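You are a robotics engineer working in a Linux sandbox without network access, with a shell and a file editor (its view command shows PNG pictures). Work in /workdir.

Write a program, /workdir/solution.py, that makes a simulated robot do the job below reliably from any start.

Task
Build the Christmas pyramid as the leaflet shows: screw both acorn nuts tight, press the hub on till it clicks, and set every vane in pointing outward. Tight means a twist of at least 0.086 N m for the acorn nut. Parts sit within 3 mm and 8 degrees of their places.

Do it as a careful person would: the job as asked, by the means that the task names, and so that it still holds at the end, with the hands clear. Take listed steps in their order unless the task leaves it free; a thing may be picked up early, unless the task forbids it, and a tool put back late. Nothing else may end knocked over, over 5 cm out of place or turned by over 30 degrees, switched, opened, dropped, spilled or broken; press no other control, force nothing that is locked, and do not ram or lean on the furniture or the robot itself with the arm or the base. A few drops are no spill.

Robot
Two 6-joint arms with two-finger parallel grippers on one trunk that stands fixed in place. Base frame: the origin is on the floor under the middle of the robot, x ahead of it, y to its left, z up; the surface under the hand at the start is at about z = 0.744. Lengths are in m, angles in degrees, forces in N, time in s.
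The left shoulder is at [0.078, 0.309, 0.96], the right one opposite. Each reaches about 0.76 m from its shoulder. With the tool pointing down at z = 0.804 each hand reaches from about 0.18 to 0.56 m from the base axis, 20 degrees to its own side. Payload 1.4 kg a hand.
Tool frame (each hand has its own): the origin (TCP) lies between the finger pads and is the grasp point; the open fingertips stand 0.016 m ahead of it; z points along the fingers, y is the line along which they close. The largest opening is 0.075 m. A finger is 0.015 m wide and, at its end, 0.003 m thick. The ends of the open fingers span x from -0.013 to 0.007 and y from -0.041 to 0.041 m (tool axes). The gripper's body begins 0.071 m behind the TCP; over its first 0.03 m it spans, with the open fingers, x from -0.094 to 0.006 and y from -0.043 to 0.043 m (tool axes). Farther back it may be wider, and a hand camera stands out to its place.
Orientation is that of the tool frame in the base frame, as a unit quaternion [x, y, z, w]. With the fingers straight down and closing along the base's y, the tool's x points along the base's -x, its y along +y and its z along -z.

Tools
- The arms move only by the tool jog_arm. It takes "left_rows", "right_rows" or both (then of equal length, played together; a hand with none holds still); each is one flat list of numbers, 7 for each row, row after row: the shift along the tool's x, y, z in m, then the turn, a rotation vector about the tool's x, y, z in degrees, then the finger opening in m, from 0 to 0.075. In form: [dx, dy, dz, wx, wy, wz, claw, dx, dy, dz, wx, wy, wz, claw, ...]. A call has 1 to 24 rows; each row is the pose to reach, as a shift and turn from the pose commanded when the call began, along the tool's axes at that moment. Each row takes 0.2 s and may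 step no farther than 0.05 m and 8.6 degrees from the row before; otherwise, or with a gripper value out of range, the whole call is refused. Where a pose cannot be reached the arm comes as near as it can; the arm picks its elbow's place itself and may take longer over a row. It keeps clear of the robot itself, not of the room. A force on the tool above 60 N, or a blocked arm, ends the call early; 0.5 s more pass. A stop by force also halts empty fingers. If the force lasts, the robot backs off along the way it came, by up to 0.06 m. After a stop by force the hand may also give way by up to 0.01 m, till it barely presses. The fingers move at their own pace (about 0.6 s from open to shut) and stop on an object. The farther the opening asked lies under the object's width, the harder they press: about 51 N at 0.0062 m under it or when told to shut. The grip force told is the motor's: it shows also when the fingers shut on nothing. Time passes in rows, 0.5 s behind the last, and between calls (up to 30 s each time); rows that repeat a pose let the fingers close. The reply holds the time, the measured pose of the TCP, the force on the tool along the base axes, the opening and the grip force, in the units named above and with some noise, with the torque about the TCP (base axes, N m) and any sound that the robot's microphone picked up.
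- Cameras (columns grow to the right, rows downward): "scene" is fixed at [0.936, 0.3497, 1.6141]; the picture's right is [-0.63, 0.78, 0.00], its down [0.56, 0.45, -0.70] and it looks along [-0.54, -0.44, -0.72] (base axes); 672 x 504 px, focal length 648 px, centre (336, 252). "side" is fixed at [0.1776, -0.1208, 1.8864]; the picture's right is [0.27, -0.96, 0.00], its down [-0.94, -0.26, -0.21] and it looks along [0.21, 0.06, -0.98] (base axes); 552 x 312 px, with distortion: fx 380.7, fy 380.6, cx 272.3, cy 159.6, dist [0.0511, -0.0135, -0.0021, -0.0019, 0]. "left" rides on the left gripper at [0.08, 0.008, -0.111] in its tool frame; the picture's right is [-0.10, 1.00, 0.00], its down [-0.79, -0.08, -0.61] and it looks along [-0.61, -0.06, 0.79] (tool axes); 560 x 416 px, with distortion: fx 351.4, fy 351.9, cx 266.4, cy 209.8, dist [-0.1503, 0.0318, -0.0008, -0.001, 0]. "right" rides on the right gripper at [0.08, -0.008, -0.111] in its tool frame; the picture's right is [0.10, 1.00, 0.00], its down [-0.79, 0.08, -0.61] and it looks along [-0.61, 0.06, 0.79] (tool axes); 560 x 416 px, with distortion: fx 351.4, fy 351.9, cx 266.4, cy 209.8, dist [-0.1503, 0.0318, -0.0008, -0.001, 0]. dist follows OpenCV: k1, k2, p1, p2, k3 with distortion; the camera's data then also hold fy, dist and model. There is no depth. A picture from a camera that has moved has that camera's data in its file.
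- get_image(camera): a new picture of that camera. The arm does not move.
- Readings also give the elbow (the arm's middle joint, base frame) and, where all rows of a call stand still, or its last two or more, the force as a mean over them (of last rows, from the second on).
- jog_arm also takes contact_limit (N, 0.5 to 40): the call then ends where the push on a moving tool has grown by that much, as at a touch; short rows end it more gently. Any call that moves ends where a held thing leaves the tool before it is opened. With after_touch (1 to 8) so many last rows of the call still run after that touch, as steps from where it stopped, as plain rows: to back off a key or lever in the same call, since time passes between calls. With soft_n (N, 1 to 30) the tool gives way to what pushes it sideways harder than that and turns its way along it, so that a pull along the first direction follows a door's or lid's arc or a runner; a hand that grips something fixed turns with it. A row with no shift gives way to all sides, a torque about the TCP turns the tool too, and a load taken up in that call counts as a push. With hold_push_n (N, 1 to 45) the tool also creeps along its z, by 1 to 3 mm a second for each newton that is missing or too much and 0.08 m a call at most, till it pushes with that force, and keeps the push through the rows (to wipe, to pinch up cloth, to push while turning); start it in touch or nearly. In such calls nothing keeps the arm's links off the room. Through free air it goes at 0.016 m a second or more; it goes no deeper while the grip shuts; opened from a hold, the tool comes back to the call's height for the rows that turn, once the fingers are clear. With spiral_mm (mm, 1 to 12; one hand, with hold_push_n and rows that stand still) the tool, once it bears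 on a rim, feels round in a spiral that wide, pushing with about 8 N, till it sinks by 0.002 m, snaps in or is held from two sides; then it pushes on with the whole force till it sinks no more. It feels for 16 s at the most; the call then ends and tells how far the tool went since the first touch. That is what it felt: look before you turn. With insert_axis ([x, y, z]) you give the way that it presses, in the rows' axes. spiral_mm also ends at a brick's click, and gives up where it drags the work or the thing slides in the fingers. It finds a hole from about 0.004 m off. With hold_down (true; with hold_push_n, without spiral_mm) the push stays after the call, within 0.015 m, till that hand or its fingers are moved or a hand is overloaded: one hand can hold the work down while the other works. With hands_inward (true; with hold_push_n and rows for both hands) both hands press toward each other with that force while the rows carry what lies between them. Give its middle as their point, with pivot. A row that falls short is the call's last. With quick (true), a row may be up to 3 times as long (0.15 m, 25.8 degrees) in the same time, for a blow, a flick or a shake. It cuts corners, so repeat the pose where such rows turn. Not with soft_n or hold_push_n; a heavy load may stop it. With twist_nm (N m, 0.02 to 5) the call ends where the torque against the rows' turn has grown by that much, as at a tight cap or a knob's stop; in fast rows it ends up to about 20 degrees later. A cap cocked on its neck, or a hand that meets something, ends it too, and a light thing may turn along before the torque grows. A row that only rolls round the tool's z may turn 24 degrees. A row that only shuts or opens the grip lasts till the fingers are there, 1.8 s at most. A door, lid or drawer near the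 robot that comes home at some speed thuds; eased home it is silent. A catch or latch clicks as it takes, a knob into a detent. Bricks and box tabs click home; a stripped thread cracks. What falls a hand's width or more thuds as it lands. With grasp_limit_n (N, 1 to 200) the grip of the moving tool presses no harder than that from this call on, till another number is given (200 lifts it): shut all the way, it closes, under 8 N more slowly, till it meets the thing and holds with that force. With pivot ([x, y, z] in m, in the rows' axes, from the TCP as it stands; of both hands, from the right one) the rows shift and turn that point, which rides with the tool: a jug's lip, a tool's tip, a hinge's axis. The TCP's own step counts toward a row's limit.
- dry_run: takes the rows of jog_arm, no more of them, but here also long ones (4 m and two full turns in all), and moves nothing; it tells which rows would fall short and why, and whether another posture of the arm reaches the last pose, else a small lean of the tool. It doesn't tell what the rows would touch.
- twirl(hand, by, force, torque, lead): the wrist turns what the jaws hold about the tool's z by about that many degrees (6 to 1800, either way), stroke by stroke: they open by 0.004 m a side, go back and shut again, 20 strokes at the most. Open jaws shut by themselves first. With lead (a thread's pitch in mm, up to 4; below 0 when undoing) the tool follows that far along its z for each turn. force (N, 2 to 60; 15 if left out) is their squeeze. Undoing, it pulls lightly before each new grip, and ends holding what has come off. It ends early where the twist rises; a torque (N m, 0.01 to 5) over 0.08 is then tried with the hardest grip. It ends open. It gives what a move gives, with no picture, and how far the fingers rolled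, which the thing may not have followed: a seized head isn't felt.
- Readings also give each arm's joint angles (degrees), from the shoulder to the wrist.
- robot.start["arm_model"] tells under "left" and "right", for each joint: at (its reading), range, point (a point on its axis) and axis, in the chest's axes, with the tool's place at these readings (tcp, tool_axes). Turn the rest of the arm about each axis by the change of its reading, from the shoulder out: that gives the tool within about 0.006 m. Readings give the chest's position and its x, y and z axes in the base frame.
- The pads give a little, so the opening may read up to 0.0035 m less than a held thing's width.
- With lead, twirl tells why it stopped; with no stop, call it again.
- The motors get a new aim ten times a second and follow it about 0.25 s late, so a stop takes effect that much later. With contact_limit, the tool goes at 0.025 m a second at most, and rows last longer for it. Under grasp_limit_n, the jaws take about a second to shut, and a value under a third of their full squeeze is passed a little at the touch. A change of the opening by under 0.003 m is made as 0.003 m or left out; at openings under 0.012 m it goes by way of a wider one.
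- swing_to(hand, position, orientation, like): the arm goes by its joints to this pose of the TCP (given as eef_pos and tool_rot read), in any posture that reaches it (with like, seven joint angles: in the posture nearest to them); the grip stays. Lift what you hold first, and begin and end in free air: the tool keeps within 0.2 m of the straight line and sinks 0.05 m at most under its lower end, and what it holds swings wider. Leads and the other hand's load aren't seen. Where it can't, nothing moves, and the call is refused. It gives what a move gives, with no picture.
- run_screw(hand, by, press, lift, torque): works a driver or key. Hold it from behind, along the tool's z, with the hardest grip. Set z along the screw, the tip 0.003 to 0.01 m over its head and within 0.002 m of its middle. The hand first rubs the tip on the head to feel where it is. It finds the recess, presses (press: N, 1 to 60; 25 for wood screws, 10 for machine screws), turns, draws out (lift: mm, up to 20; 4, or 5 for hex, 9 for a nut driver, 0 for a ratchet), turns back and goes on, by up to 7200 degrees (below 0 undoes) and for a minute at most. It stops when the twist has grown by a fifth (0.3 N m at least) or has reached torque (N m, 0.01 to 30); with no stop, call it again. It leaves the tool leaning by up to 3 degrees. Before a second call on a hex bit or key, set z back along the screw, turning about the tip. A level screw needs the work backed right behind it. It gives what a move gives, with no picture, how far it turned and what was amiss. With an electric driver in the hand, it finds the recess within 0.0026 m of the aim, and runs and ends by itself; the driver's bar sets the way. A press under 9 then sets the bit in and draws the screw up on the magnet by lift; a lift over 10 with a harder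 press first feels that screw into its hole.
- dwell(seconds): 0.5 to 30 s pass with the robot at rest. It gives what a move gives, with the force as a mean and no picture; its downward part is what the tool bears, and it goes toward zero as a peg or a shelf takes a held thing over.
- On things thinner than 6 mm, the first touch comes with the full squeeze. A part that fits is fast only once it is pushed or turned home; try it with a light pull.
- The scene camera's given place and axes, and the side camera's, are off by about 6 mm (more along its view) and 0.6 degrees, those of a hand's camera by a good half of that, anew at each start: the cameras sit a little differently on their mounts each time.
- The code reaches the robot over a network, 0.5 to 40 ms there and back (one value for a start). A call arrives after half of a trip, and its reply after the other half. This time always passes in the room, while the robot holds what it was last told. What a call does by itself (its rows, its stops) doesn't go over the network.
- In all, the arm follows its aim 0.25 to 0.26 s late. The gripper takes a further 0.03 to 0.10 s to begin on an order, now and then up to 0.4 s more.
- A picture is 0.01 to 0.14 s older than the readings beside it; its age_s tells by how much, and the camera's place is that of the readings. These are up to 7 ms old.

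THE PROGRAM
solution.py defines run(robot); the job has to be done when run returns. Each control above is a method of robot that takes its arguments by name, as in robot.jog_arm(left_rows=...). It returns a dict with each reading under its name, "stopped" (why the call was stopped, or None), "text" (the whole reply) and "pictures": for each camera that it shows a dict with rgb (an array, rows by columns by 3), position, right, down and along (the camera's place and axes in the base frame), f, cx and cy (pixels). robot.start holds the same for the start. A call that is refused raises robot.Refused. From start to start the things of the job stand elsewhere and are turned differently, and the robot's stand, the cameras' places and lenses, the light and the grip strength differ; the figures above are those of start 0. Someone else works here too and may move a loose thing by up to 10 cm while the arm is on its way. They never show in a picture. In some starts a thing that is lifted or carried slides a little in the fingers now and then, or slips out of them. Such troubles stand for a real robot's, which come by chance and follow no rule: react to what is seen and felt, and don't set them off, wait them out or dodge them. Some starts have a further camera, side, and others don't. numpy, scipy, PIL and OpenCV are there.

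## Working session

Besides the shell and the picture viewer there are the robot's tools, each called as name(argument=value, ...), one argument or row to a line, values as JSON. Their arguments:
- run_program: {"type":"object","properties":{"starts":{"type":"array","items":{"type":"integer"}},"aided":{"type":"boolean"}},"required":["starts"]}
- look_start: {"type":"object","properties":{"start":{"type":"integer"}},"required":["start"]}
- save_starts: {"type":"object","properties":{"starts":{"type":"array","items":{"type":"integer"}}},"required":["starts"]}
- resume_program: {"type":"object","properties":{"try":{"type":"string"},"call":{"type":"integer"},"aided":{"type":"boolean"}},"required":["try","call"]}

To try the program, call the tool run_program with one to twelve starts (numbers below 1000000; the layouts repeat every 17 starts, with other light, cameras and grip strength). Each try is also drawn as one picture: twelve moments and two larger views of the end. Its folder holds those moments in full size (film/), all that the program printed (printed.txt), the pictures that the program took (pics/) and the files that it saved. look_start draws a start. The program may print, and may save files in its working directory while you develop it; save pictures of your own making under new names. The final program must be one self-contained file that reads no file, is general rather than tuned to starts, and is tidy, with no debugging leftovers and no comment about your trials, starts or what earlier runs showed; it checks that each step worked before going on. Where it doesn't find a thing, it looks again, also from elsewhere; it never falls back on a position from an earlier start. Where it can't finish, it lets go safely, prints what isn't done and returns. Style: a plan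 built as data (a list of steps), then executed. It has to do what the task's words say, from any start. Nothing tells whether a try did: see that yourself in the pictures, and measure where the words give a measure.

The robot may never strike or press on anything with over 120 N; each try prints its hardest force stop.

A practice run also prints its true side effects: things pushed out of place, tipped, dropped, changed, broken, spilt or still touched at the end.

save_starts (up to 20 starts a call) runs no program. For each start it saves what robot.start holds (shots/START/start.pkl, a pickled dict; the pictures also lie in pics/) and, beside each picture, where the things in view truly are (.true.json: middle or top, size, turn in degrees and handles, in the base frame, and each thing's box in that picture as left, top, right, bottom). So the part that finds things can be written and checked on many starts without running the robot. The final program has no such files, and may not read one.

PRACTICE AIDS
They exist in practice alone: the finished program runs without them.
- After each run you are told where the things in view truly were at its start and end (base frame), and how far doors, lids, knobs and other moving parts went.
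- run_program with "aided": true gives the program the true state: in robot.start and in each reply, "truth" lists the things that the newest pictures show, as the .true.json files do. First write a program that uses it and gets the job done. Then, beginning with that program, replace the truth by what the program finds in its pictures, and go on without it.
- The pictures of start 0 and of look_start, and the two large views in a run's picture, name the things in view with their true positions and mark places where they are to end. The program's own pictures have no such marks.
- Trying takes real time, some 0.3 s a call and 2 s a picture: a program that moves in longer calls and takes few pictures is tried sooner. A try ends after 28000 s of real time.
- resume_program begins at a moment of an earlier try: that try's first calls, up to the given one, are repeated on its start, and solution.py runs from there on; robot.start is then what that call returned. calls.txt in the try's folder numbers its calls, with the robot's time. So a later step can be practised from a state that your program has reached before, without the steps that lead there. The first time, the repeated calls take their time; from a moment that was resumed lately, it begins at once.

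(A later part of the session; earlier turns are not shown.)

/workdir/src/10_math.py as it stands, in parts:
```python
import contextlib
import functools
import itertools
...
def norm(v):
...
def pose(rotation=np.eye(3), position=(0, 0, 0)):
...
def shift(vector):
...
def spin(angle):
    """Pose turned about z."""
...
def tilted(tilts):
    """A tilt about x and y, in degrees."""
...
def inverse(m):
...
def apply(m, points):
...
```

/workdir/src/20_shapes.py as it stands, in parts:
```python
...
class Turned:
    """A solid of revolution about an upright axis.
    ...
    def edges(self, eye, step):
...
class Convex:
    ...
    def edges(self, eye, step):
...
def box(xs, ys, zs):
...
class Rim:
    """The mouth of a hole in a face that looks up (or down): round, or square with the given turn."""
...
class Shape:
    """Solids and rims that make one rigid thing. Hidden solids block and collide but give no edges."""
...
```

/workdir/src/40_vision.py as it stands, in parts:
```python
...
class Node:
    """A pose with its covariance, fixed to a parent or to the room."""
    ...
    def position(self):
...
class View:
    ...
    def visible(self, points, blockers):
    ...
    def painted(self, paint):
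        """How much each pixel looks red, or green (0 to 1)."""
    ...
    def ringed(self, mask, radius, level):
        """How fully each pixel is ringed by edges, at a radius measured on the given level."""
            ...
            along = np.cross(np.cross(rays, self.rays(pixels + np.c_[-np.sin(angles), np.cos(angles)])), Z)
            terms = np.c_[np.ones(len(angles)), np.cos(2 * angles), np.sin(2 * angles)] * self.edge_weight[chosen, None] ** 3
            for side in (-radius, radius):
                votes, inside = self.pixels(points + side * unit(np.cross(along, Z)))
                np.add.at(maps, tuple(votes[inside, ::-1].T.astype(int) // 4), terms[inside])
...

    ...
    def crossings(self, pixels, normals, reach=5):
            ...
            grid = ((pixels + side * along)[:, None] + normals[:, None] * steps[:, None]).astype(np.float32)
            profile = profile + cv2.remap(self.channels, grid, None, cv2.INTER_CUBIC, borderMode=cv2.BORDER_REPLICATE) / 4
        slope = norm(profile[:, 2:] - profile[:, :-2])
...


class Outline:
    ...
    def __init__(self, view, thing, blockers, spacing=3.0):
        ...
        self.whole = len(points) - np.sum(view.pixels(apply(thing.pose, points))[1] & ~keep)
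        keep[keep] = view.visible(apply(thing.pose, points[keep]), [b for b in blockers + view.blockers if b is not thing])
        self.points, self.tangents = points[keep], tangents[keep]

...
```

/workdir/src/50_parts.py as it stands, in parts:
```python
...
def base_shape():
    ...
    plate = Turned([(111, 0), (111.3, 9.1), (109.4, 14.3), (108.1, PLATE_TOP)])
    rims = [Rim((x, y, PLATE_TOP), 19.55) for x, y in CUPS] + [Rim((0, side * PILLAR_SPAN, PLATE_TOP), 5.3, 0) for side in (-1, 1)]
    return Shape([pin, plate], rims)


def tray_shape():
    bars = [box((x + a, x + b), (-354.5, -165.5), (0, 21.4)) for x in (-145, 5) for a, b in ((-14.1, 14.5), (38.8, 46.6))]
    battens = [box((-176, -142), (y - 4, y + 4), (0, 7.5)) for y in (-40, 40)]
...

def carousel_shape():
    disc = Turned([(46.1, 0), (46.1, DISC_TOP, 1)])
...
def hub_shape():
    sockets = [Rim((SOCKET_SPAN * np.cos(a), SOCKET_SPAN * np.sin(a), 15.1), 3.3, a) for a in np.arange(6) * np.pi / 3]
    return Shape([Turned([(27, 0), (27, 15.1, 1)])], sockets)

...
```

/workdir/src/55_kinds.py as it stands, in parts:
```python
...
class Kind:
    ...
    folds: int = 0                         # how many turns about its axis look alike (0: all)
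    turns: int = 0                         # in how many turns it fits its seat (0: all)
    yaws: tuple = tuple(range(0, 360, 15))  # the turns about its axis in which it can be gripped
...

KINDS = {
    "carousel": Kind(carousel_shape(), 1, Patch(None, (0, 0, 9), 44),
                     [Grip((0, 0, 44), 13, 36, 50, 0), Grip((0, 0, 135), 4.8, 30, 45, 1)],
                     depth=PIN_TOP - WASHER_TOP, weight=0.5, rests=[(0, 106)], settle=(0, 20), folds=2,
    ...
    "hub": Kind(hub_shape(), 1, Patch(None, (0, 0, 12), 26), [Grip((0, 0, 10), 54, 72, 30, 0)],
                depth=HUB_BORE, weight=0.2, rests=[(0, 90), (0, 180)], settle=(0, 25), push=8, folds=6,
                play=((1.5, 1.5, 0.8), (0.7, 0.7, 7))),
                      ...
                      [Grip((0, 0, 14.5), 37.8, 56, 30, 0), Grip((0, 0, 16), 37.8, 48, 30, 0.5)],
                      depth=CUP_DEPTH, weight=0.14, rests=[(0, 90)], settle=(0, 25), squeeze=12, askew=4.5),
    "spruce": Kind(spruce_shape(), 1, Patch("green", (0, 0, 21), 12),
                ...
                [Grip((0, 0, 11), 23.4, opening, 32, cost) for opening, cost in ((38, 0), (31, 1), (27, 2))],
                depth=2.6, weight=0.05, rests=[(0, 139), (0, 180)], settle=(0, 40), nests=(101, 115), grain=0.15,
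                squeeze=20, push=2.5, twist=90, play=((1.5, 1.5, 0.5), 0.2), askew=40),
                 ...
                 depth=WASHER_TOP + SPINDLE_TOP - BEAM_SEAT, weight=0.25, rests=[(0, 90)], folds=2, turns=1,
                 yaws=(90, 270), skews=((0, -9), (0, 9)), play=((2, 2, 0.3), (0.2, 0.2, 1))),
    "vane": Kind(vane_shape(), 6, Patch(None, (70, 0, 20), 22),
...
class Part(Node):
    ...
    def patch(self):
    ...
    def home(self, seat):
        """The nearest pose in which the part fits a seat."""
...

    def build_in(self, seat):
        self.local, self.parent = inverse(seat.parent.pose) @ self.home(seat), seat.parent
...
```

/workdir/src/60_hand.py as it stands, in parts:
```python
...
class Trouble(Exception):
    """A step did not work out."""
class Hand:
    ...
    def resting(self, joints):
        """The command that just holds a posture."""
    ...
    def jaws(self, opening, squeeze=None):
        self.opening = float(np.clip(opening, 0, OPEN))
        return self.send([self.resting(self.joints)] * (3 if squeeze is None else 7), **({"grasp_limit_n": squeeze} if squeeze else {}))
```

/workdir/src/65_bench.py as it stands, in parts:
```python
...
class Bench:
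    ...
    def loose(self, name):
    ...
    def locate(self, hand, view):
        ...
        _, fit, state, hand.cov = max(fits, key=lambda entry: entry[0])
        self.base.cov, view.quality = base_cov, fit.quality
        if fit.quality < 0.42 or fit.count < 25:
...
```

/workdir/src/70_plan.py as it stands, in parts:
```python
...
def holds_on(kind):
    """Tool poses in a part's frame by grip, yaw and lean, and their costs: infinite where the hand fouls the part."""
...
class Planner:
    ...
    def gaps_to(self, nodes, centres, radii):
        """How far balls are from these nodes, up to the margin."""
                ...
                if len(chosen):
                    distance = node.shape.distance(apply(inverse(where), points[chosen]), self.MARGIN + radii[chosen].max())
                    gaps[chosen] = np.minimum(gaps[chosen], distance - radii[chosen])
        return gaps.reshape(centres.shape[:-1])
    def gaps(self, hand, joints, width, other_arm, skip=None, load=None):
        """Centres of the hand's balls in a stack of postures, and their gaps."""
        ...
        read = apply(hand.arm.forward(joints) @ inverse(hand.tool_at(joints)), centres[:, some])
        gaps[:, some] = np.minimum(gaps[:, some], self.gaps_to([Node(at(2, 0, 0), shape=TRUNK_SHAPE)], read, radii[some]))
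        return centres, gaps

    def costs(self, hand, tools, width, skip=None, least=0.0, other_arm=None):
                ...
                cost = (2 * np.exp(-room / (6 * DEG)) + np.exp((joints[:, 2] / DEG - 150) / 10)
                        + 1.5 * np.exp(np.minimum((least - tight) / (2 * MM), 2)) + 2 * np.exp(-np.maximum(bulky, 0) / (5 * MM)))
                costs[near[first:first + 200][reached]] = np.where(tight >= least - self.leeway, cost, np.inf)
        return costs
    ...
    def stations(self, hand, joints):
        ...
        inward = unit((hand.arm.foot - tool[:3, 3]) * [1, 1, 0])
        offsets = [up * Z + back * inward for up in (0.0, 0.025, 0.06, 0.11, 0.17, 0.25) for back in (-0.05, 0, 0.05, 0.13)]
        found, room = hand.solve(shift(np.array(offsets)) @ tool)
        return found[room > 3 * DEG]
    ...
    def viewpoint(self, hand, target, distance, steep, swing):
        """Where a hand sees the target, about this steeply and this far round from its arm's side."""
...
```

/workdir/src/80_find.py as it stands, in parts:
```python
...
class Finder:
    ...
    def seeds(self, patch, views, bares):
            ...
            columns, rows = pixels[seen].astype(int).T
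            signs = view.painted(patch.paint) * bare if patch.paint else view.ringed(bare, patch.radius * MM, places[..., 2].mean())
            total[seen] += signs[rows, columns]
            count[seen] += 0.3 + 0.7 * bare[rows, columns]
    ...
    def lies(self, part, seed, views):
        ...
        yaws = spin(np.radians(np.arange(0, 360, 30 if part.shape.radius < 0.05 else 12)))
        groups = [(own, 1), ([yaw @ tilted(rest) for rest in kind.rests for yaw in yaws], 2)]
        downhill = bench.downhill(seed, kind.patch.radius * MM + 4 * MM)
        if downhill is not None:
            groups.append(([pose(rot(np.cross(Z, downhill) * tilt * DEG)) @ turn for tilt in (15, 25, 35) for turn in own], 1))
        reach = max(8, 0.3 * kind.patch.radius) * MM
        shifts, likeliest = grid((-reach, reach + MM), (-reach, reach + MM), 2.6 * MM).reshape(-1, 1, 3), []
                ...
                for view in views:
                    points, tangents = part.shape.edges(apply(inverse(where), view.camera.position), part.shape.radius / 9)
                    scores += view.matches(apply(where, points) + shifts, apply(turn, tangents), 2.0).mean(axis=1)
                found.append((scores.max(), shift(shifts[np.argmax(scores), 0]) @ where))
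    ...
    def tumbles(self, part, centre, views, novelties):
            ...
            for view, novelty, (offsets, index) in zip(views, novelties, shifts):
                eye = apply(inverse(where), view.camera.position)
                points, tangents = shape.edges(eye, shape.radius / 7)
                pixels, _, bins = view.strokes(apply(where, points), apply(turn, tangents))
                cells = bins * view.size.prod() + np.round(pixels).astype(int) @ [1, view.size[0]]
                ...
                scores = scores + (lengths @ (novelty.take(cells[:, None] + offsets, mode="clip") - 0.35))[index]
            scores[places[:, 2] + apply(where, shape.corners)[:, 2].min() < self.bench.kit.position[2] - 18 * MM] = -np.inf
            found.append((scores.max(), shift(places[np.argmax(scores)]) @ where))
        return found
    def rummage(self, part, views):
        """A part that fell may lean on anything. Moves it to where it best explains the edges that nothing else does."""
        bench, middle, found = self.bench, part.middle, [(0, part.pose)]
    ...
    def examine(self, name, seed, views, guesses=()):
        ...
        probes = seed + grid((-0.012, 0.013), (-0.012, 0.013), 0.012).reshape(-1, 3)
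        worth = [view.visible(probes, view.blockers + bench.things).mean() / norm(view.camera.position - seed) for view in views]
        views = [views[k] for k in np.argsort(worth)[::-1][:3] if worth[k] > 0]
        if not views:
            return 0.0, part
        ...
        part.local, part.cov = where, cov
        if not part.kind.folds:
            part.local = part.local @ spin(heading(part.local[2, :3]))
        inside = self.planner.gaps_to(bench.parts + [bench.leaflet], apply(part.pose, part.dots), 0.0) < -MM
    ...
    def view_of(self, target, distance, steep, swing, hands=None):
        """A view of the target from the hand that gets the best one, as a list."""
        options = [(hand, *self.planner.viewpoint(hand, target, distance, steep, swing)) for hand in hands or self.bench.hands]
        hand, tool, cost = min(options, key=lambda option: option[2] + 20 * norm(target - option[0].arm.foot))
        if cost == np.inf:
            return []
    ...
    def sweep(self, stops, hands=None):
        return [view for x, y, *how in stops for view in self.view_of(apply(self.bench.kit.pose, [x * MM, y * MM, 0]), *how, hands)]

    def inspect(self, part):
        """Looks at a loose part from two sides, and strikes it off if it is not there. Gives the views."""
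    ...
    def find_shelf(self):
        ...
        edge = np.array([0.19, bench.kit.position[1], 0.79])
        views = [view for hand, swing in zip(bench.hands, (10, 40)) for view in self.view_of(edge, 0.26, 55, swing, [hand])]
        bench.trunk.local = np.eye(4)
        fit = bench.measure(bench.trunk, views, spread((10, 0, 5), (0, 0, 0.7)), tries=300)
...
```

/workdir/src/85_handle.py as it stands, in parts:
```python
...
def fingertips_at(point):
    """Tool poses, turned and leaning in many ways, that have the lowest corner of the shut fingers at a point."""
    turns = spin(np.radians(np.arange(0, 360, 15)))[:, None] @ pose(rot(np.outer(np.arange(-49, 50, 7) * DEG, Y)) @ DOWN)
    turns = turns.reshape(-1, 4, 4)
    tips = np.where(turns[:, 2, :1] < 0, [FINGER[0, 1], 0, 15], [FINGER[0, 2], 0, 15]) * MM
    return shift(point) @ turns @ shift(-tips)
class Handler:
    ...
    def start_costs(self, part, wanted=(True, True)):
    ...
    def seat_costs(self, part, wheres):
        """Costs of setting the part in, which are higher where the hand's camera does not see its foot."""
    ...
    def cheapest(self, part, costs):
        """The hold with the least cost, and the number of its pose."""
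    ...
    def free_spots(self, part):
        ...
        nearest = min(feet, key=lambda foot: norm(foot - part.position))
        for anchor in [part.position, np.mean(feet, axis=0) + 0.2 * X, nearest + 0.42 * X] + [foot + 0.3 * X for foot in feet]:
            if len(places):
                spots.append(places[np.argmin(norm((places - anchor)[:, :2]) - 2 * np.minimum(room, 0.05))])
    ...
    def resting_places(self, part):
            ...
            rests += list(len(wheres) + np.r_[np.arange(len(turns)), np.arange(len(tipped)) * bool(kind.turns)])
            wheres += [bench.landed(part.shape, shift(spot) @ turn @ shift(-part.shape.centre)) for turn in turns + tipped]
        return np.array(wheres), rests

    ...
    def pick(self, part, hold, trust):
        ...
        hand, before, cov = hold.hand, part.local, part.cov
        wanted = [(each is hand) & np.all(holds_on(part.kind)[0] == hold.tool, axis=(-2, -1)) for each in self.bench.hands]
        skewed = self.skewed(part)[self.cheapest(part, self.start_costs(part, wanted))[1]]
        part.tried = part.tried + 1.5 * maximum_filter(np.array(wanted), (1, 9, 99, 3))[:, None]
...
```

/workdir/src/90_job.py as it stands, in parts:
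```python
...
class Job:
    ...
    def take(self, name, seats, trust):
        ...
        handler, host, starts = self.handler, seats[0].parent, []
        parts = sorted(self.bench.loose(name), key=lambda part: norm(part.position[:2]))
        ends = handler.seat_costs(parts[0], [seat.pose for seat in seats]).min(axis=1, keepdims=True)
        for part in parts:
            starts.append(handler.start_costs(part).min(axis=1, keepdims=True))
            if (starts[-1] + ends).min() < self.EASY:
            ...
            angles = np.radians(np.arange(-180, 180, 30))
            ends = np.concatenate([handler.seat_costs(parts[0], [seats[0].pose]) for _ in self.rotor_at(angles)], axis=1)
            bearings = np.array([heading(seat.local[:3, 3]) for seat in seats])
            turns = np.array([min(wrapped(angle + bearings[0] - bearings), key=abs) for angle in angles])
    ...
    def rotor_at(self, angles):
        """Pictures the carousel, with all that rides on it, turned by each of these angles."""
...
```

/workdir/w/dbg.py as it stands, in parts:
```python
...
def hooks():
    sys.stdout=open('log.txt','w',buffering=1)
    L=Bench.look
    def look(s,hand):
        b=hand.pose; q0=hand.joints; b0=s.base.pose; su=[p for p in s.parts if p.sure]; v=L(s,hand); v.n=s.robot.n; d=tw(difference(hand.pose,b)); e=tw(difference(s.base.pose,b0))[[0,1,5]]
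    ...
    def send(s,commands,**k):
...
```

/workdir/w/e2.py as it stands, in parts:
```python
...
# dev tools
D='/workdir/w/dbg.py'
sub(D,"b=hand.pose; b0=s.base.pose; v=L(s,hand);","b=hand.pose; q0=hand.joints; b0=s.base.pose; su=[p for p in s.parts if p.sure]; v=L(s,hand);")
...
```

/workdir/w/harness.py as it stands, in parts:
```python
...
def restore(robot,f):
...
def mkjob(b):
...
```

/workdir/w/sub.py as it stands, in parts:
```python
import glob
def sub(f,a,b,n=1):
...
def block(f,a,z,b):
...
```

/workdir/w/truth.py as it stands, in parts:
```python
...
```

```bash
cd /workdir && cat > w/e120.py <<'EOF'
from sub import *
# fixes
sub(55,"squeeze=12, askew=4.5","squeeze=5, askew=4.5")
sub(50,"return Shape([Turned([(27, 0), (27, 15.1, 1)])], sockets)","return Shape([Turned([(27, 0), (27, 15.1, 1)])], sockets + [Rim((0, 0, 0), 2.8, up=-1)])")
sub(90,"""        parts = sorted(self.bench.loose(name), key=lambda part: norm(part.position[:2]))
        ends = handler.seat_costs(parts[0], [seat.pose for seat in seats]).min(axis=1, keepdims=True)
""","""        parts = sorted(self.bench.loose(name), key=lambda part: norm(part.position[:2]))
        parts = [part for part in parts if any(part.is_over(seat) for seat in seats)][:1] or parts
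        ends = handler.seat_costs(parts[0], [seat.pose for seat in seats]).min(axis=1, keepdims=True)
""")
sub(55,"""    def build_in(self, seat):""","""    def is_over(self, seat):
        \"\"\"Whether the part is in the way of another one of its kind that is to go into this seat.\"\"\"
        return self.shape.distance(apply(inverse(self.home(seat)) @ self.pose, self.dots), 10 * MM).min() < 4 * MM

    def build_in(self, seat):""")
sub(80,"groups = [(own, 1), ([yaw @ tilted(rest) for rest in kind.rests for yaw in yaws], 2)]",
 """lying = [yaw @ tilted(rest) for rest in kind.rests if rest != UPSIDE_DOWN for yaw in yaws]
        groups = [(own, 1), (lying, 2)] + [([tilted(UPSIDE_DOWN)], 1)] * (UPSIDE_DOWN in kind.rests)""")
sub(55,"rests=[(0, 90), (0, 180)]","rests=[(0, 90), UPSIDE_DOWN]")
sub(55,"rests=[(0, 139), (0, 180)]","rests=[(0, 139), UPSIDE_DOWN]")
sub(55,"\n\nKINDS = {","\n\nUPSIDE_DOWN = (0, 180)\nKINDS = {")
# tidy
sub(65,"self.base.cov, view.quality = base_cov, fit.quality","self.base.cov = base_cov")
sub(40,"""            terms = np.c_[np.ones(len(angles)), np.cos(2 * angles), np.sin(2 * angles)] * self.edge_weight[chosen, None] ** 3
""","""            terms = np.c_[np.ones(len(angles)), np.cos(2 * angles), np.sin(2 * angles)]
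            terms *= self.edge_weight[chosen, None] ** 3
""")
sub(40,"profile = profile + cv2.remap(","profile += cv2.remap(")
sub(40,"""        keep[keep] = view.visible(apply(thing.pose, points[keep]), [b for b in blockers + view.blockers if b is not thing])
""","""        others = [other for other in blockers + view.blockers if other is not thing]
        keep[keep] = view.visible(apply(thing.pose, points[keep]), others)
""")
sub(50,"""    rims = [Rim((x, y, PLATE_TOP), 19.55) for x, y in CUPS] + [Rim((0, side * PILLAR_SPAN, PLATE_TOP), 5.3, 0) for side in (-1, 1)]
    return Shape([pin, plate], rims)""","""    cups = [Rim((x, y, PLATE_TOP), 19.55) for x, y in CUPS]
    mortises = [Rim((0, side * PILLAR_SPAN, PLATE_TOP), 5.3, 0) for side in (-1, 1)]
    return Shape([pin, plate], cups + mortises)""")
block(50,"    bars = [box(","def carousel_shape","""    board = box(BOARD_X, BOARD_Y, (-BOARD_THICKNESS, 0))
    stand = box((73.8, 105.2), (284.3, 375.7), (0, STAND_TOP))
    bars = [box((x + a, x + b), (-354.5, -165.5), (0, 21.4))
            for x in (-145, 5) for a, b in ((-14.1, 14.5), (38.8, 46.6))]
    battens = [box((-176, -142), (y - 4, y + 4), (0, 7.5)) for y in (-40, 40)]
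    return Shape([board, stand] + bars, hidden=battens)


""")
sub(60,"""        return self.send([self.resting(self.joints)] * (3 if squeeze is None else 7), **({"grasp_limit_n": squeeze} if squeeze else {}))""",
"""        rows, options = (7, {"grasp_limit_n": squeeze}) if squeeze else (3, {})
        return self.send([self.resting(self.joints)] * rows, **options)""")
sub(70,"""                    distance = node.shape.distance(apply(inverse(where), points[chosen]), self.MARGIN + radii[chosen].max())
""","""                    farthest = self.MARGIN + radii[chosen].max()
                    distance = node.shape.distance(apply(inverse(where), points[chosen]), farthest)
""")
sub(70,"""        gaps[:, some] = np.minimum(gaps[:, some], self.gaps_to([Node(at(2, 0, 0), shape=TRUNK_SHAPE)], read, radii[some]))
""","""        shelf = Node(at(2, 0, 0), shape=TRUNK_SHAPE)
        gaps[:, some] = np.minimum(gaps[:, some], self.gaps_to([shelf], read, radii[some]))
""")
sub(70,"""(2 * MM), 2)) + 2 * np.exp(-np.maximum(bulky""","""(2 * MM), 2))
                        + 2 * np.exp(-np.maximum(bulky""")
sub(70,"""        offsets = [up * Z + back * inward for up in (0.0, 0.025, 0.06, 0.11, 0.17, 0.25) for back in""","""        offsets = [up * Z + back * inward
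                   for up in (0.0, 0.025, 0.06, 0.11, 0.17, 0.25) for back in""")
sub(80,"""            signs = view.painted(patch.paint) * bare if patch.paint else view.ringed(bare, patch.radius * MM, places[..., 2].mean())
""","""            if patch.paint:
                signs = view.painted(patch.paint) * bare
            else:
                signs = view.ringed(bare, patch.radius * MM, places[..., 2].mean())
""")
sub(80,"""            groups.append(([pose(rot(np.cross(Z, downhill) * tilt * DEG)) @ turn for tilt in (15, 25, 35) for turn in own], 1))
""","""            leaning = [pose(rot(np.cross(Z, downhill) * tilt * DEG)) @ turn for tilt in (15, 25, 35) for turn in own]
            groups.append((leaning, 1))
""")
sub(80,"""                    points, tangents = part.shape.edges(apply(inverse(where), view.camera.position), part.shape.radius / 9)
""","""                    eye = apply(inverse(where), view.camera.position)
                    points, tangents = part.shape.edges(eye, part.shape.radius / 9)
""")
sub(80,"""            scores[places[:, 2] + apply(where, shape.corners)[:, 2].min() < self.bench.kit.position[2] - 18 * MM] = -np.inf
""","""            bottoms = places[:, 2] + apply(where, shape.corners)[:, 2].min()
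            scores[bottoms < self.bench.kit.position[2] - 18 * MM] = -np.inf
""")
sub(80,"Moves it to where it best explains the edges that nothing else does.","Moves it to where it best explains the edges left over.")
sub(80,"""        worth = [view.visible(probes, view.blockers + bench.things).mean() / norm(view.camera.position - seed) for view in views]
""","""        worth = [view.visible(probes, view.blockers + bench.things).mean() / norm(view.camera.position - seed)
                 for view in views]
""")
sub(80,"""        options = [(hand, *self.planner.viewpoint(hand, target, distance, steep, swing)) for hand in hands or self.bench.hands]
""","""        options = [(hand, *self.planner.viewpoint(hand, target, distance, steep, swing))
                   for hand in hands or self.bench.hands]
""")
sub(80,"""        return [view for x, y, *how in stops for view in self.view_of(apply(self.bench.kit.pose, [x * MM, y * MM, 0]), *how, hands)]
""","""        return [view for x, y, *how in stops
                for view in self.view_of(apply(self.bench.kit.pose, [x * MM, y * MM, 0]), *how, hands)]
""")
sub(80,"""        views = [view for hand, swing in zip(bench.hands, (10, 40)) for view in""","""        views = [view for hand, swing in zip(bench.hands, (10, 40))
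                 for view in""")
sub(85,"""    turns = spin(np.radians(np.arange(0, 360, 15)))[:, None] @ pose(rot(np.outer(np.arange(-49, 50, 7) * DEG, Y)) @ DOWN)
    turns = turns.reshape(-1, 4, 4)
""","""    leans = pose(rot(np.outer(np.arange(-49, 50, 7) * DEG, Y)) @ DOWN)
    turns = (spin(np.radians(np.arange(0, 360, 15)))[:, None] @ leans).reshape(-1, 4, 4)
""")
sub(85,"""        for anchor in [part.position, np.mean(feet, axis=0) + 0.2 * X, nearest + 0.42 * X] + [foot + 0.3 * X for foot in feet]:
""","""        anchors = [part.position, np.mean(feet, axis=0) + 0.2 * X, nearest + 0.42 * X]
        for anchor in anchors + [foot + 0.3 * X for foot in feet]:
""")
sub(85,"""shift(-part.shape.centre)) for turn in turns + tipped]""","""shift(-part.shape.centre))
                       for turn in turns + tipped]""")
sub(85,"""        wanted = [(each is hand) & np.all(holds_on(part.kind)[0] == hold.tool, axis=(-2, -1)) for each in self.bench.hands]
""","""        this_hold = np.all(holds_on(part.kind)[0] == hold.tool, axis=(-2, -1))
        wanted = [(each is hand) & this_hold for each in self.bench.hands]
""")
sub(90,"""            ends = np.concatenate([handler.seat_costs(parts[0], [seats[0].pose]) for _ in self.rotor_at(angles)], axis=1)
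""","""            ends = np.hstack([handler.seat_costs(parts[0], [seats[0].pose]) for _ in self.rotor_at(angles)])
""")
sub(10,"import contextlib\n",'''"""Builds the Christmas pyramid as its leaflet shows.

The plan is a list of steps (see make_plan) that Job works through. The kit and its parts are known by their shapes
alone: where they are comes from fitting those shapes to the edges in the cameras' pictures. Since the arms are soft
and their readings are off, each hand learns where it truly is from the same pictures. Every step is checked by sight,
touch or sound; a part that has moved, slipped or fallen is looked for and taken up again.
"""

import contextlib
''')
sub('/workdir/w/dbg.py',"    L=Bench.look\n","""    LO=Bench.locate; PL=Fit.place
    def place(s,*a):
        if sys._getframe(1).f_code.co_name=='locate': CUR[0]=s.quality
        return PL(s,*a)
    def locate(s,hand,view):
        CUR[0]=0; r=LO(s,hand,view); view.quality=CUR[0] if r else 0; return r
    Fit.place,Bench.locate=place,locate
    L=Bench.look
""")
EOF
cd w && python e120.py && cd .. && awk 'length>120{print FILENAME": "FNR": "$0}' src/*.py; sed -n 128,165p src/90_job.py; grep -n "def distance" -A12 src/20_shapes.py | tail -30
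```

```text
        views = bench.looks(handler.watchers)
        bench.follow(seat.parent, views)
        if not bench.still_there(part, views, 0.48):
            part.come_loose()
            raise Trouble(f"the {part.name} is not seen in its seat")
        return [part]

    def take(self, name, seats, trust):
        """Picks up a part in a hold that serves a seat. Failing that, makes one move toward such a hold."""
        handler, host, starts = self.handler, seats[0].parent, []
        parts = sorted(self.bench.loose(name), key=lambda part: norm(part.position[:2]))
        parts = [part for part in parts if any(part.is_over(seat) for seat in seats)][:1] or parts
        ends = handler.seat_costs(parts[0], [seat.pose for seat in seats]).min(axis=1, keepdims=True)
        for part in parts:
            starts.append(handler.start_costs(part).min(axis=1, keepdims=True))
            if (starts[-1] + ends).min() < self.EASY:
                break
        starts = np.concatenate(starts, axis=1)
        cost, (hold, index) = (starts + ends).min(), handler.cheapest(parts[0], starts + ends)
        if cost > self.HARD and host.name in ROTOR:
            angles = np.radians(np.arange(-180, 180, 30))
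            ends = np.hstack([handler.seat_costs(parts[0], [seats[0].pose]) for _ in self.rotor_at(angles)])
            bearings = np.array([heading(seat.local[:3, 3]) for seat in seats])
            turns = np.array([min(wrapped(angle + bearings[0] - bearings), key=abs) for angle in angles])
            costs = (starts.min(axis=1, keepdims=True) + ends).min(axis=(0, 2, 3, 4)) + 0.3 * np.abs(turns)
            if costs.min() < cost - 1:
                return self.turn_rotor(turns[np.argmin(costs)], host)
        if cost < np.inf:
            handler.pick(parts[index], hold, trust)
            return parts[index]
        part = parts[handler.cheapest(parts[0], starts)[1]]
        hold, where = handler.stopover(part, ends.min(axis=1, keepdims=True))
        if hold is None:
            return handler.shove(part)
        handler.pick(part, hold, trust)
        return handler.put_down(where)

    def rotor_at(self, angles):
83-        out = np.maximum(norm(points[:, :2])[:, None] - self.r, 0)
84-        return np.minimum(direct, np.hypot(out, height[:, None] - self.z).min(axis=1))
85-
86-
87-class Convex:
88-    """The convex hull of some corners."""
89-
--
121:    def distance(self, points):
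122-        return (points @ self.planes[:, :3].T + self.planes[:, 3]).max(axis=1)
123-
124-
125-def box(xs, ys, zs):
126-    return Convex(list(itertools.product(xs, ys, zs)))
127-
128-
129-class Rim:
130-    """The mouth of a hole in a face that looks up (or down): round, or square with the given turn."""
131-
132-    def __init__(self, centre, radius, square=None, up=1):
133-        self.centre, self.radius, self.square, self.up = np.asarray(centre, float) * MM, radius * MM, square, up
--
185:    def distance(self, points, limit):
186-        """Distance of points from the shape, exact only below limit."""
187-        result = np.full(len(points), limit)
188-        for solid, (low, high) in zip(self.solids, self.bounds):
189-            near = np.flatnonzero(np.all((points > low - limit) & (points < high + limit), axis=1))
190-            if len(near):
191-                result[near] = np.minimum(result[near], solid.distance(points[near]))
192-        return result
```

```bash
cd /workdir && cat > w/e121.py <<'EOF'
from sub import *
sub(90,"""        part = parts[handler.cheapest(parts[0], starts)[1]]
""","""        if ends.min() == np.inf:
            raise Trouble(f"no hand reaches the seat of the {name}")
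        part = parts[handler.cheapest(parts[0], starts)[1]]
""")
EOF
cd w && python e121.py && cd .. && cat w/s.sh w/tr.sh && bash w/tr.sh 043 99 | cut -c1-900 && W=170 bash w/s.sh 043 99 560 640 | head -70
```

```text
#!/bin/bash
# s.sh RUN START from to : compact log by call number
awk -v a=$3 -v b=$4 '/^==/{split($0,x,"call "); n=x[2]+0} /^  (look|grip|watch|poised|lowered|twist|screw_tight|!!|set_in|carry_out) [0-9]/{n=$2+0} n>=a&&n<=b' runs/$1_start$2/log.txt | awk '/^  sight/{if(p){print;p=0}else p=1;next}{print}' | grep -v "${X:-zzzz}" | sed -E 's/ g [0-9].*//; s/ +/ /g; s/\[ /[/g; s/ \]/]/g; s/(-?0)\.([] ])/0\2/g; s/ wall.*//' | cut -c1-${W:-100}
#!/bin/bash
# troubles of a run
for d in runs/$1_start$2*; do echo "### $d"; awk '/^==/{s=$0} /FORCED/{f="F"} /^(set in|screw tight|press home|check|Stopped|Not done|Traceback|The pyr|END|[A-Za-z]*Error)/{ sub(/== /,"",s); split(s,a,"call "); split(a[2],b," "); m=substr($0,1,110); sub(/^set in [a-z ]*: (the )?/,"",m); sub(/ out of the fingers/,"",m); if(m==l) printf " @%s%s", b[1], f; else printf "\n  %s @%s%s", m, b[1], f; l=m; f=""} END{print ""}' $d/log.txt | grep .; done
### runs/043_start99
  pillar slipped @257 @269F @367 @382F @397F @411F @426 @443F
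  beam slipped @568F @581F
  beam cannot be taken where it lies @602 @610 @614 @618 @622 @626 @630 @634
  Not done: set in beam, set in nut, screw tight nut, set in nut, screw tight nut, set in hub, press home hub, s @634
  END wall 2237 cpu 305 @634
 look 563 l q 0.79 [-0.4 -1. 0.5 0 0.1 0] base [0.2 -0.2 0.1] 
 look 568 r q 0.81 [1.8 0.7 -0.7 0.4 0 -0.1] base [0.2 0.1 0] 
 follow carousel [0 -0.1 0.2 0.1 0 -0.1] [-0.1 -0.1 21.2]
 still_there tea light q 0.86 48 [-0.3 0.3 -0.8 0.4 0 0] 0.87/16 0.84/32
 still_there tea light q 0.92 97 [0.3 0.1 -0.4 1.1 -0.2 0] 0.87/45 0.84/52
 still_there tea light q 0.82 21 [-0.6 0.1 -0.8 0.5 -0.3 0] 0.75/12 0.88/9
 still_there angel q 0.81 101 [0.1 -0.1 0.1 0.1 -0.1 0] 0.81/53 0.75/48
 still_there tea light q 0.92 98 [-0.3 -0.4 -0.6 0.4 0.7 0] 0.89/53 0.90/45
 still_there spruce q 0.75 113 [-0.6 -0.1 0.2 0 0.7 0] 0.79/52 0.73/61
== set in beam attempt 0 call 568 t 1448
 choose take beam L pose 0 grip 0 yaw 270 lean 21 cost 2.7
 look 573 l q 0.77 [1.4 0.7 -0.5 0.1 0.2 0.2] base [0 -0.7 0] 
 pick beam q 0.72 326 [0 0.4 -0.2 -0.2 0.5 0]
 grip 576 [0 0.1 1.1 0 0 0] w 25.5
 FORCED DROP row 1
set in beam: the beam slipped out of the fingers
== set in beam attempt 1 call 581 t 1479
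 inspect beam [-142. -11. 58.] tilt 9
 look 587 r q 0.77 [-1. -0.5 0.7 -0.1 0.1 -0.1] base [-0.3 1.3 0.1] 
 look 589 r q 0.76 [1.2 0.9 0.2 0.1 -0.2 0.2] base [0.2 -0.3 0] 
 examine 0.80 beam [-161. -1. 7.] tilt 4
 choose take beam L pose 0 grip 0 yaw 90 lean 21 cost 2.9
 look 594 l q 0.79 [-0.4 0 0.2 -0.1 0 -0.2] base [0.4 -0.4 0] 
 pick beam q 0.73 326 [0.6 2.4 2.4 2.2 5.6 -0.6]
 grip 597 [-0.1 -0.6 0.7 -0.1 0 -0.1] w 25.9
 !! 599 jog_arm ['heard: thud']
 FORCED DROP row 10
set in beam: the beam slipped out of the fingers
== set in beam attempt 2 call 602 t 1536
 inspect beam [-34. 29. 243.] tilt 1
 look 608 r q 0.78 [-0.5 -0.1 -0.2 -0.1 0.1 0] base [-0.3 0.4 0] 
 look 610 r q 0.77 [0.3 -0.2 0.3 0 0.1 -0.2] base [-0.3 0 0] 
 rummage beam q 0.86 320 [0.6 0.7 -4.9 3. -12.4 5.] 0.81/158 0.86/162
 rummage beam q 0.85 319 [0.6 0.7 -4.9 3. -12.5 4.9] 0.81/157 0.86/162
 rummage beam q 0.56 441 [4.7 0.2 0.6 6.3 -11.6 7.6] 0.38/228 0.73/213
 rummage beam q 0.52 389 [3.8 2.6 -2.2 10 1.9 -3.1] 0.70/184 0.34/205
 rummage beam q 0.86 322 [-1.7 1.5 -4.3 11. 15.9 3.5] 0.80/158 0.86/164
 rummage beam q 0.86 322 [-1.7 1.5 -4.2 10.9 15.9 3.5] 0.81/158 0.86/164
 rummage beam q 0.43 349 [-0.7 3.5 6.1 -2. -10.1 5.9] 0.32/227 0.59/122
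 rummage beam q 0.47 438 [-1. 4.1 -0.9 13. 25.3 -1.3] 0.38/227 0.58/211
 rummage beam q 0.58 408 [1.9 -10.4 -7.9 -0.4 -6.6 6.9] 0.39/197 0.76/211
 rummage beam q 0.52 419 [4.4 -2.6 -7.1 -2.2 -10.4 7.6] 0.36/211 0.68/208
 rummage beam q 0.46 370 [1.7 3. 1.4 8.4 -2.4 -2.] 0.58/174 0.35/196
 rummage beam q 0.61 380 [0.6 -4.3 -1.8 7.5 5.9 4.3] 0.60/169 0.58/211
 rummage beam q 0.61 380 [0.6 -4.3 -1.8 7.5 5.9 4.3] 0.60/169 0.58/211
 rummage beam q 0.54 415 [-3.6 -4.2 -0.4 13. 12. 1.5] 0.32/206 0.75/209
 rummage beam q 0.46 371 [3. -5.5 -6.8 -5.5 -6.1 1.3] 0.61/192 0.30/179
 rummage beam q 0.46 371 [3. -5.5 -6.8 -5.5 -6.1 1.3] 0.61/192 0.30/179
 rummage beam q 0.54 398 [2. 0.7 -2.6 5.6 -4.2 4.6] 0.60/190 0.48/208
 rummage beam q 0.54 398 [2. 0.7 -2.6 5.6 -4.2 4.6] 0.60/190 0.48/208
 rummage beam q 0.55 246 [-4.4 -7.3 -6.1 8.1 17.5 4.4] 0.41/98 0.56/148
 rummage beam q 0.51 263 [-0.4 -6.9 -1.9 9.7 6.2 3.6] 0.50/102 0.47/161
 rummage beam q 0.51 400 [-0.7 -6.1 -6. 5.5 -4.1 -7.4] 0.57/192 0.45/208
 rummage beam q 0.50 394 [0.1 -3.7 -6.4 5.6 -4.2 -7.3] 0.54/196 0.45/198
 rummage beam q 0.46 276 [1.8 -0.7 -1.8 -6.6 -9.4 2.] 0.59/120 0.36/156
 rummage beam q 0.60 237 [-0.1 -2.3 -5. 10.5 16.1 3.8] 0.61/124 0.57/113
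 rummage beam q 0.45 326 [-0.7 1.6 0 3.7 2.3 0] 0.64/120 0.34/206
 rummage beam q 0.57 378 [1.5 -0.2 -4.7 11.8 13.8 1.2] 0.33/196 0.77/182
 rummage beam q 0.44 327 [-4. -0.6 -4.2 3. 20.4 1.7] 0.42/134 0.45/193
 rummage beam q 0.44 327 [-4. -0.6 -4.2 3. 20.4 1.7] 0.42/134 0.45/193
 rummage beam q 0.54 360 [4. 2. -2.8 10.2 1.9 -3.] 0.70/185 0.35/175
 rummage beam q 0.40 412 [3.5 -3. 0.8 1.9 -2.9 -10.5] 0.54/198 0.28/214
 rummage beam q 0.75 277 [-2.8 -4.3 -4.1 2.9 -13. 5.] 0.70/145 0.72/132
 rummage beam q 0.60 350 [-1.7 -7.6 0.5 -1.6 -7.3 7.2] 0.35/172 0.76/178
 rummage beam q 0.42 393 [1.1 3.7 -4.7 0.9 -1.4 0.8] 0.57/183 0.29/210
 rummage beam q 0.67 329 [-0.1 -1.4 -7.4 11.1 15.7 3.6] 0.66/165 0.65/164
 rummage beam q 0.86 322 [-1.7 -7.9 -7.7 11. 15.9 3.5] 0.80/158 0.86/164
 rummage beam q 0.61 358 [-0.2 -8.1 -6.1 7.5 5.4 4.2] 0.57/177 0.61/181
 rummage beam q 0.61 358 [-0.2 -8.1 -6.1 7.5 5.4 4.2] 0.57/177 0.61/181
 rummage beam q 0.37 418 [1. 1.4 -0.5 -4.1 -9.7 9.] 0.34/215 0.39/203
```

```bash
cd /workdir && X=rummage W=130 bash w/s.sh 043 99 608 616 | head -20; cd w; python ov.py 43.99 2 700 608 610
```

```text
 look 608 r q 0.78 [-0.5 -0.1 -0.2 -0.1 0.1 0] base [-0.3 0.4 0] 
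 look 610 r q 0.77 [0.3 -0.2 0.3 0 0.1 -0.2] base [-0.3 0 0] 
 examine 0.80 beam [-121. 13. 14.] tilt 161
 choose take beam L pose 0 grip 0 yaw 90 lean -180 cost inf
 choose take beam L pose 0 grip 0 yaw 90 lean -180 cost inf
set in beam: the beam cannot be taken where it lies
== set in beam attempt 3 call 610 t 1558
 inspect beam [-121. 13. 14.] tilt 161
 look 612 r q 0.81 [-0.4 0 -0.5 0.1 0.1 0.1] base [0.2 0.1 0] 
 look 614 r q 0.76 [0.6 0.5 0.4 0 -0.2 0] base [0 -0.2 0] 
 examine 0.75 beam [-121. 13. 13.] tilt 163
 choose take beam L pose 0 grip 0 yaw 90 lean -180 cost inf
 choose take beam L pose 0 grip 0 yaw 90 lean -180 cost inf
set in beam: the beam cannot be taken where it lies
== set in beam attempt 4 call 614 t 1598
 inspect beam [-121. 13. 13.] tilt 163
 look 616 r q 0.81 [-0.6 -0.6 -0.4 -0.1 0.1 0.1] base [0.2 0.1 0] 
```

View /workdir/w/a.png

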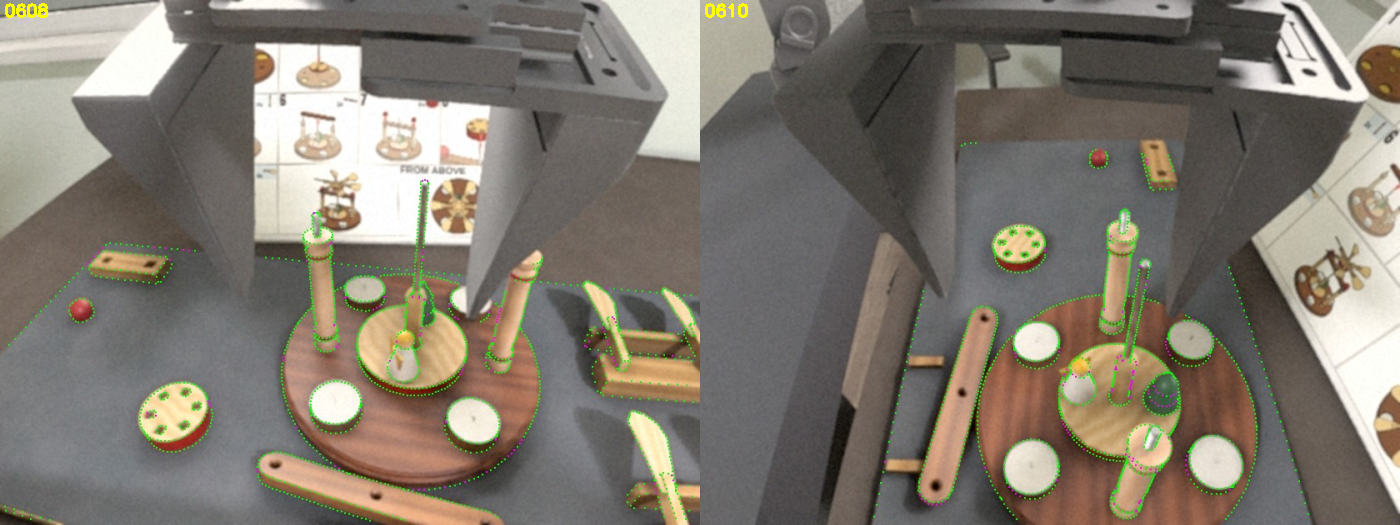

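```bash
cd /workdir && cat > w/e122.py <<'EOF'
from sub import *
sub(55,"""    turns: int = 0                         # in how many""","""    two_sided: bool = False                # whether it is the same upside down
    turns: int = 0                         # in how many""")
sub(55,"""                 yaws=(90, 270), skews=((0, -9), (0, 9)),""","""                 two_sided=True, yaws=(90, 270), skews=((0, -9), (0, 9)),""")
sub(80,"""        if not part.kind.folds:
            part.local = part.local @ spin""","""        if part.kind.two_sided and part.tilt > 90 * DEG:
            part.local = part.local @ shift(2 * part.shape.centre) @ tilted(UPSIDE_DOWN)
        if not part.kind.folds:
            part.local = part.local @ spin""")
EOF
cd w && python e122.py && cat > t70.py <<'EOF'
from harness import *
b,k=restore(None,'043_start99/ck_610.pkl'); J=mkjob(b); H=J.handler
p=b.loose('beam')[0]; print(p.shape.centre, p.tilt/DEG)
p.local = p.local @ shift(2 * p.shape.centre) @ tilted(UPSIDE_DOWN); print(p.tilt/DEG, p.pose)
for lw in (0,1,2,3):
    J.planner.leeway=lw*MM
    c=H.start_costs(p); print(lw,c.min(axis=(3,4)))
EOF
export OMP_NUM_THREADS=1 OPENBLAS_NUM_THREADS=1; python t70.py; cd ..; for s in 87 88 89; do bash w/tr.sh 043 $s | cut -c1-200; done
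```

```text
[0.   0.   0.01] 161.46902768241014
18.53097231758987 [[ 0.92  0.23  0.31  0.25]
 [-0.22  0.97 -0.08 -0.04]
 [-0.32  0.    0.95  0.76]
 [ 0.    0.    0.    1.  ]]
0 [[[inf inf inf inf inf]
  [inf inf inf inf inf]
  [inf inf inf inf inf]]

 [[inf inf inf inf inf]
  [inf inf inf inf inf]
  [inf inf inf inf inf]]]
1 [[[inf inf inf inf inf]
  [inf inf inf inf inf]
  [inf inf inf inf inf]]

 [[inf inf inf inf inf]
  [inf inf inf inf inf]
  [inf inf inf inf inf]]]
2 [[[ inf  inf  inf  inf  inf]
  [ inf  inf  inf 5.46  inf]
  [ inf  inf  inf  inf  inf]]

 [[ inf  inf  inf  inf  inf]
  [ inf  inf  inf 7.94  inf]
  [ inf  inf  inf  inf  inf]]]
3 [[[ inf  inf  inf  inf  inf]
  [ inf  inf  inf 5.46  inf]
  [ inf  inf  inf  inf  inf]]

 [[ inf  inf  inf  inf  inf]
  [ inf  inf  inf 7.32  inf]
  [ inf  inf  inf  inf  inf]]]
### runs/043_start87
  tea light slipped @218F
  pillar slipped @324F @335F @355F @406F @418F
  pillar cannot be taken where it lies @456 @460
  nut slipped @656F
  vane slipped @909F @965F @1080F @1092F
  vane is not seen in its seat @1106
  no clear way for the right hand @1173
  vane slipped @1229F @1254F
  vane is not between the fingers @1281
  no clear way for the right hand @1299
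  vane slipped @1299F
  no clear way for the left hand @1314
  Not done: set in vane, set in vane, check pyramid @1314
  END wall 5328 cpu 783 @1314
### runs/043_start88
  carousel is not where it was @26
  pillar slipped @296F
  nut slipped @547F @558F @573F @587F @620F
  nut cannot be set down as it is held @636
  nut is not between the fingers @677 @689 @701 @713
  Not done: set in nut, screw tight nut, set in hub, press home hub, set in vane, set in vane, set in vane, set  @713
  END wall 2673 cpu 276 @713
### runs/043_start89
  carousel slipped @26F
  carousel is not between the fingers @114
  angel slipped @124F
  tea light slipped @230
  tea light is not where it was @242
  tea light cannot be taken where it lies @385 @385 @408 @424 @440 @550 @566 @591 @628
  no tea light is to be seen @649
  Not done: set in tea light, set in pillar, set in pillar, check pyramid, set in beam, set in nut, screw tight  @649
  END wall 3108 cpu 752 @649
```

```bash
cd /workdir && X='rummage\|still_there' W=120 bash w/s.sh 043 88 636 700 | head -80
```

```text
== set in nut attempt 5 call 636 t 1474
 inspect nut [33. 228. 109.] tilt 129
 look 638 l q 0.82 [-0.1 0.2 0.3 -0.2 -0.1 0.1] base [0.1 0.1 0] 
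 look 640 l q 0.84 [0.3 -0.5 0.2 0.1 0 -0.4] base [0.2 0.1 0.2] 
 examine 0.69 nut [38. 208. 19.] tilt 178
 choose take nut L pose 0 grip 0 yaw 0 lean -180 cost inf
 choose take nut L pose 0 grip 0 yaw 0 lean -180 cost 1.3
 choose stopover nut L pose 15 grip 0 yaw 0 lean -148 cost 9.2
 look 642 l q 0.78 [-0.5 -0.1 -0.9 -0.2 -0.1 0.1] base [0.1 -0.6 0.1] 
 pick nut q 0.80 111 [-0.9 0.4 0 -0.5 -0.7 -0.1]
 grip 645 [1.7 -0.3 1.9 -0.1 -0.3 0] w 21.8
 put_down [89. 292. 28.] [0.07 0.9 -0.42]
 look 649 l q 0.86 [1.5 0.1 0.6 0.3 0.1 0.1] base [0 0 0] 
 sight nut q 0.79 80 [1.6 0.2 0 0.3 0.2 -0.2]
 inspect nut [89. 292. 28.] tilt 115
 look 654 l q 0.81 [-1. 0.6 -0.2 0 0 0.1] base [0.3 -0.7 0.1] 
 look 656 l q 0.84 [0.6 -0.5 0.4 0 0 -0.1] base [0 0 0] 
 examine 0.63 nut [89. 295. 30] tilt 130
 examine 0.64 nut [90 295. 30] tilt 131
 choose take nut L pose 0 grip 0 yaw 180 lean 92 cost 4.1
 look 658 l q 0.83 [0 0.6 -0.4 0.1 0 0] base [0 0 0] 
 pick nut q 0.75 110 [0.1 0.2 0.1 -1.7 -4.2 1.]
 grip 661 [-4.2 -1.3 -0.1 -0.2 1.4 0.1] w 22.0
 watch 667 2 angle 98 dist 309
 look 668 r q 0.79 [-0.1 -1. -0.2 0 0.2 0] base [-0.4 1.5 -0.1] 
 look 669 l q 0.75 [-1.2 -1.1 1.5 -0.5 0.4 -0.2] base [0.1 0.4 0.2] 
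 follow pillar [-0.1 0.2 0.1 0.2 0.1 0] [-0.1 -73.8 6.1]
 sight nut q 0.79 94 [-1.7 -0.4 -2. -0.1 7.8 -1.6] 0.79/14 0.78/80
set in nut: the nut cannot be set down as it is held
 put_down [90 295. 30] [0.05 0.75 -0.66]
 look 674 l q 0.84 [0.6 1.3 -1. 0.4 -0.4 0.2] base [0 0 0] 
 sight nut q 0.79 79 [-0.1 0 0 0 0.6 -0.4]
== set in nut attempt 6 call 677 t 1600
 inspect nut [90 295. 30] tilt 132
 look 680 l q 0.81 [-0.6 -0.3 -0.5 -0.1 0 0.2] base [0.3 -1.6 -0.1] 
 look 682 l q 0.85 [0.7 0.4 0.8 0.1 0 -0.1] base [0 0 0] 
 examine 0.70 nut [89. 295. 29.] tilt 129
 choose take nut L pose 0 grip 0 yaw 180 lean 92 cost 4.2
 look 684 l q 0.83 [0 0.2 -0.5 0 0 0] base [0 0 0] 
 pick nut q 0.75 108 [0 0.2 0.1 -0.8 -0.4 -0.5]
set in nut: the nut is not between the fingers
== set in nut attempt 7 call 689 t 1628
 inspect nut [89. 295. 29.] tilt 130
 look 692 l q 0.80 [-0.6 -0.5 0.2 -0.1 0 0.1] base [0.2 -0.7 0.2] 
 look 694 l q 0.84 [0.7 0.1 0.4 0.1 0 -0.1] base [0 0 0] 
 examine 0.67 nut [89. 295. 30] tilt 129
 examine 0.67 nut [89. 295. 30] tilt 129
 choose take nut L pose 0 grip 0 yaw 180 lean 92 cost 4.1
 look 696 l q 0.84 [0 -0.1 -0.6 0 0 0] base [0 0 0] 
 pick nut q 0.75 114 [0 0.4 0.1 -2. -0.6 -0.7]
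set in nut: the nut is not between the fingers
```

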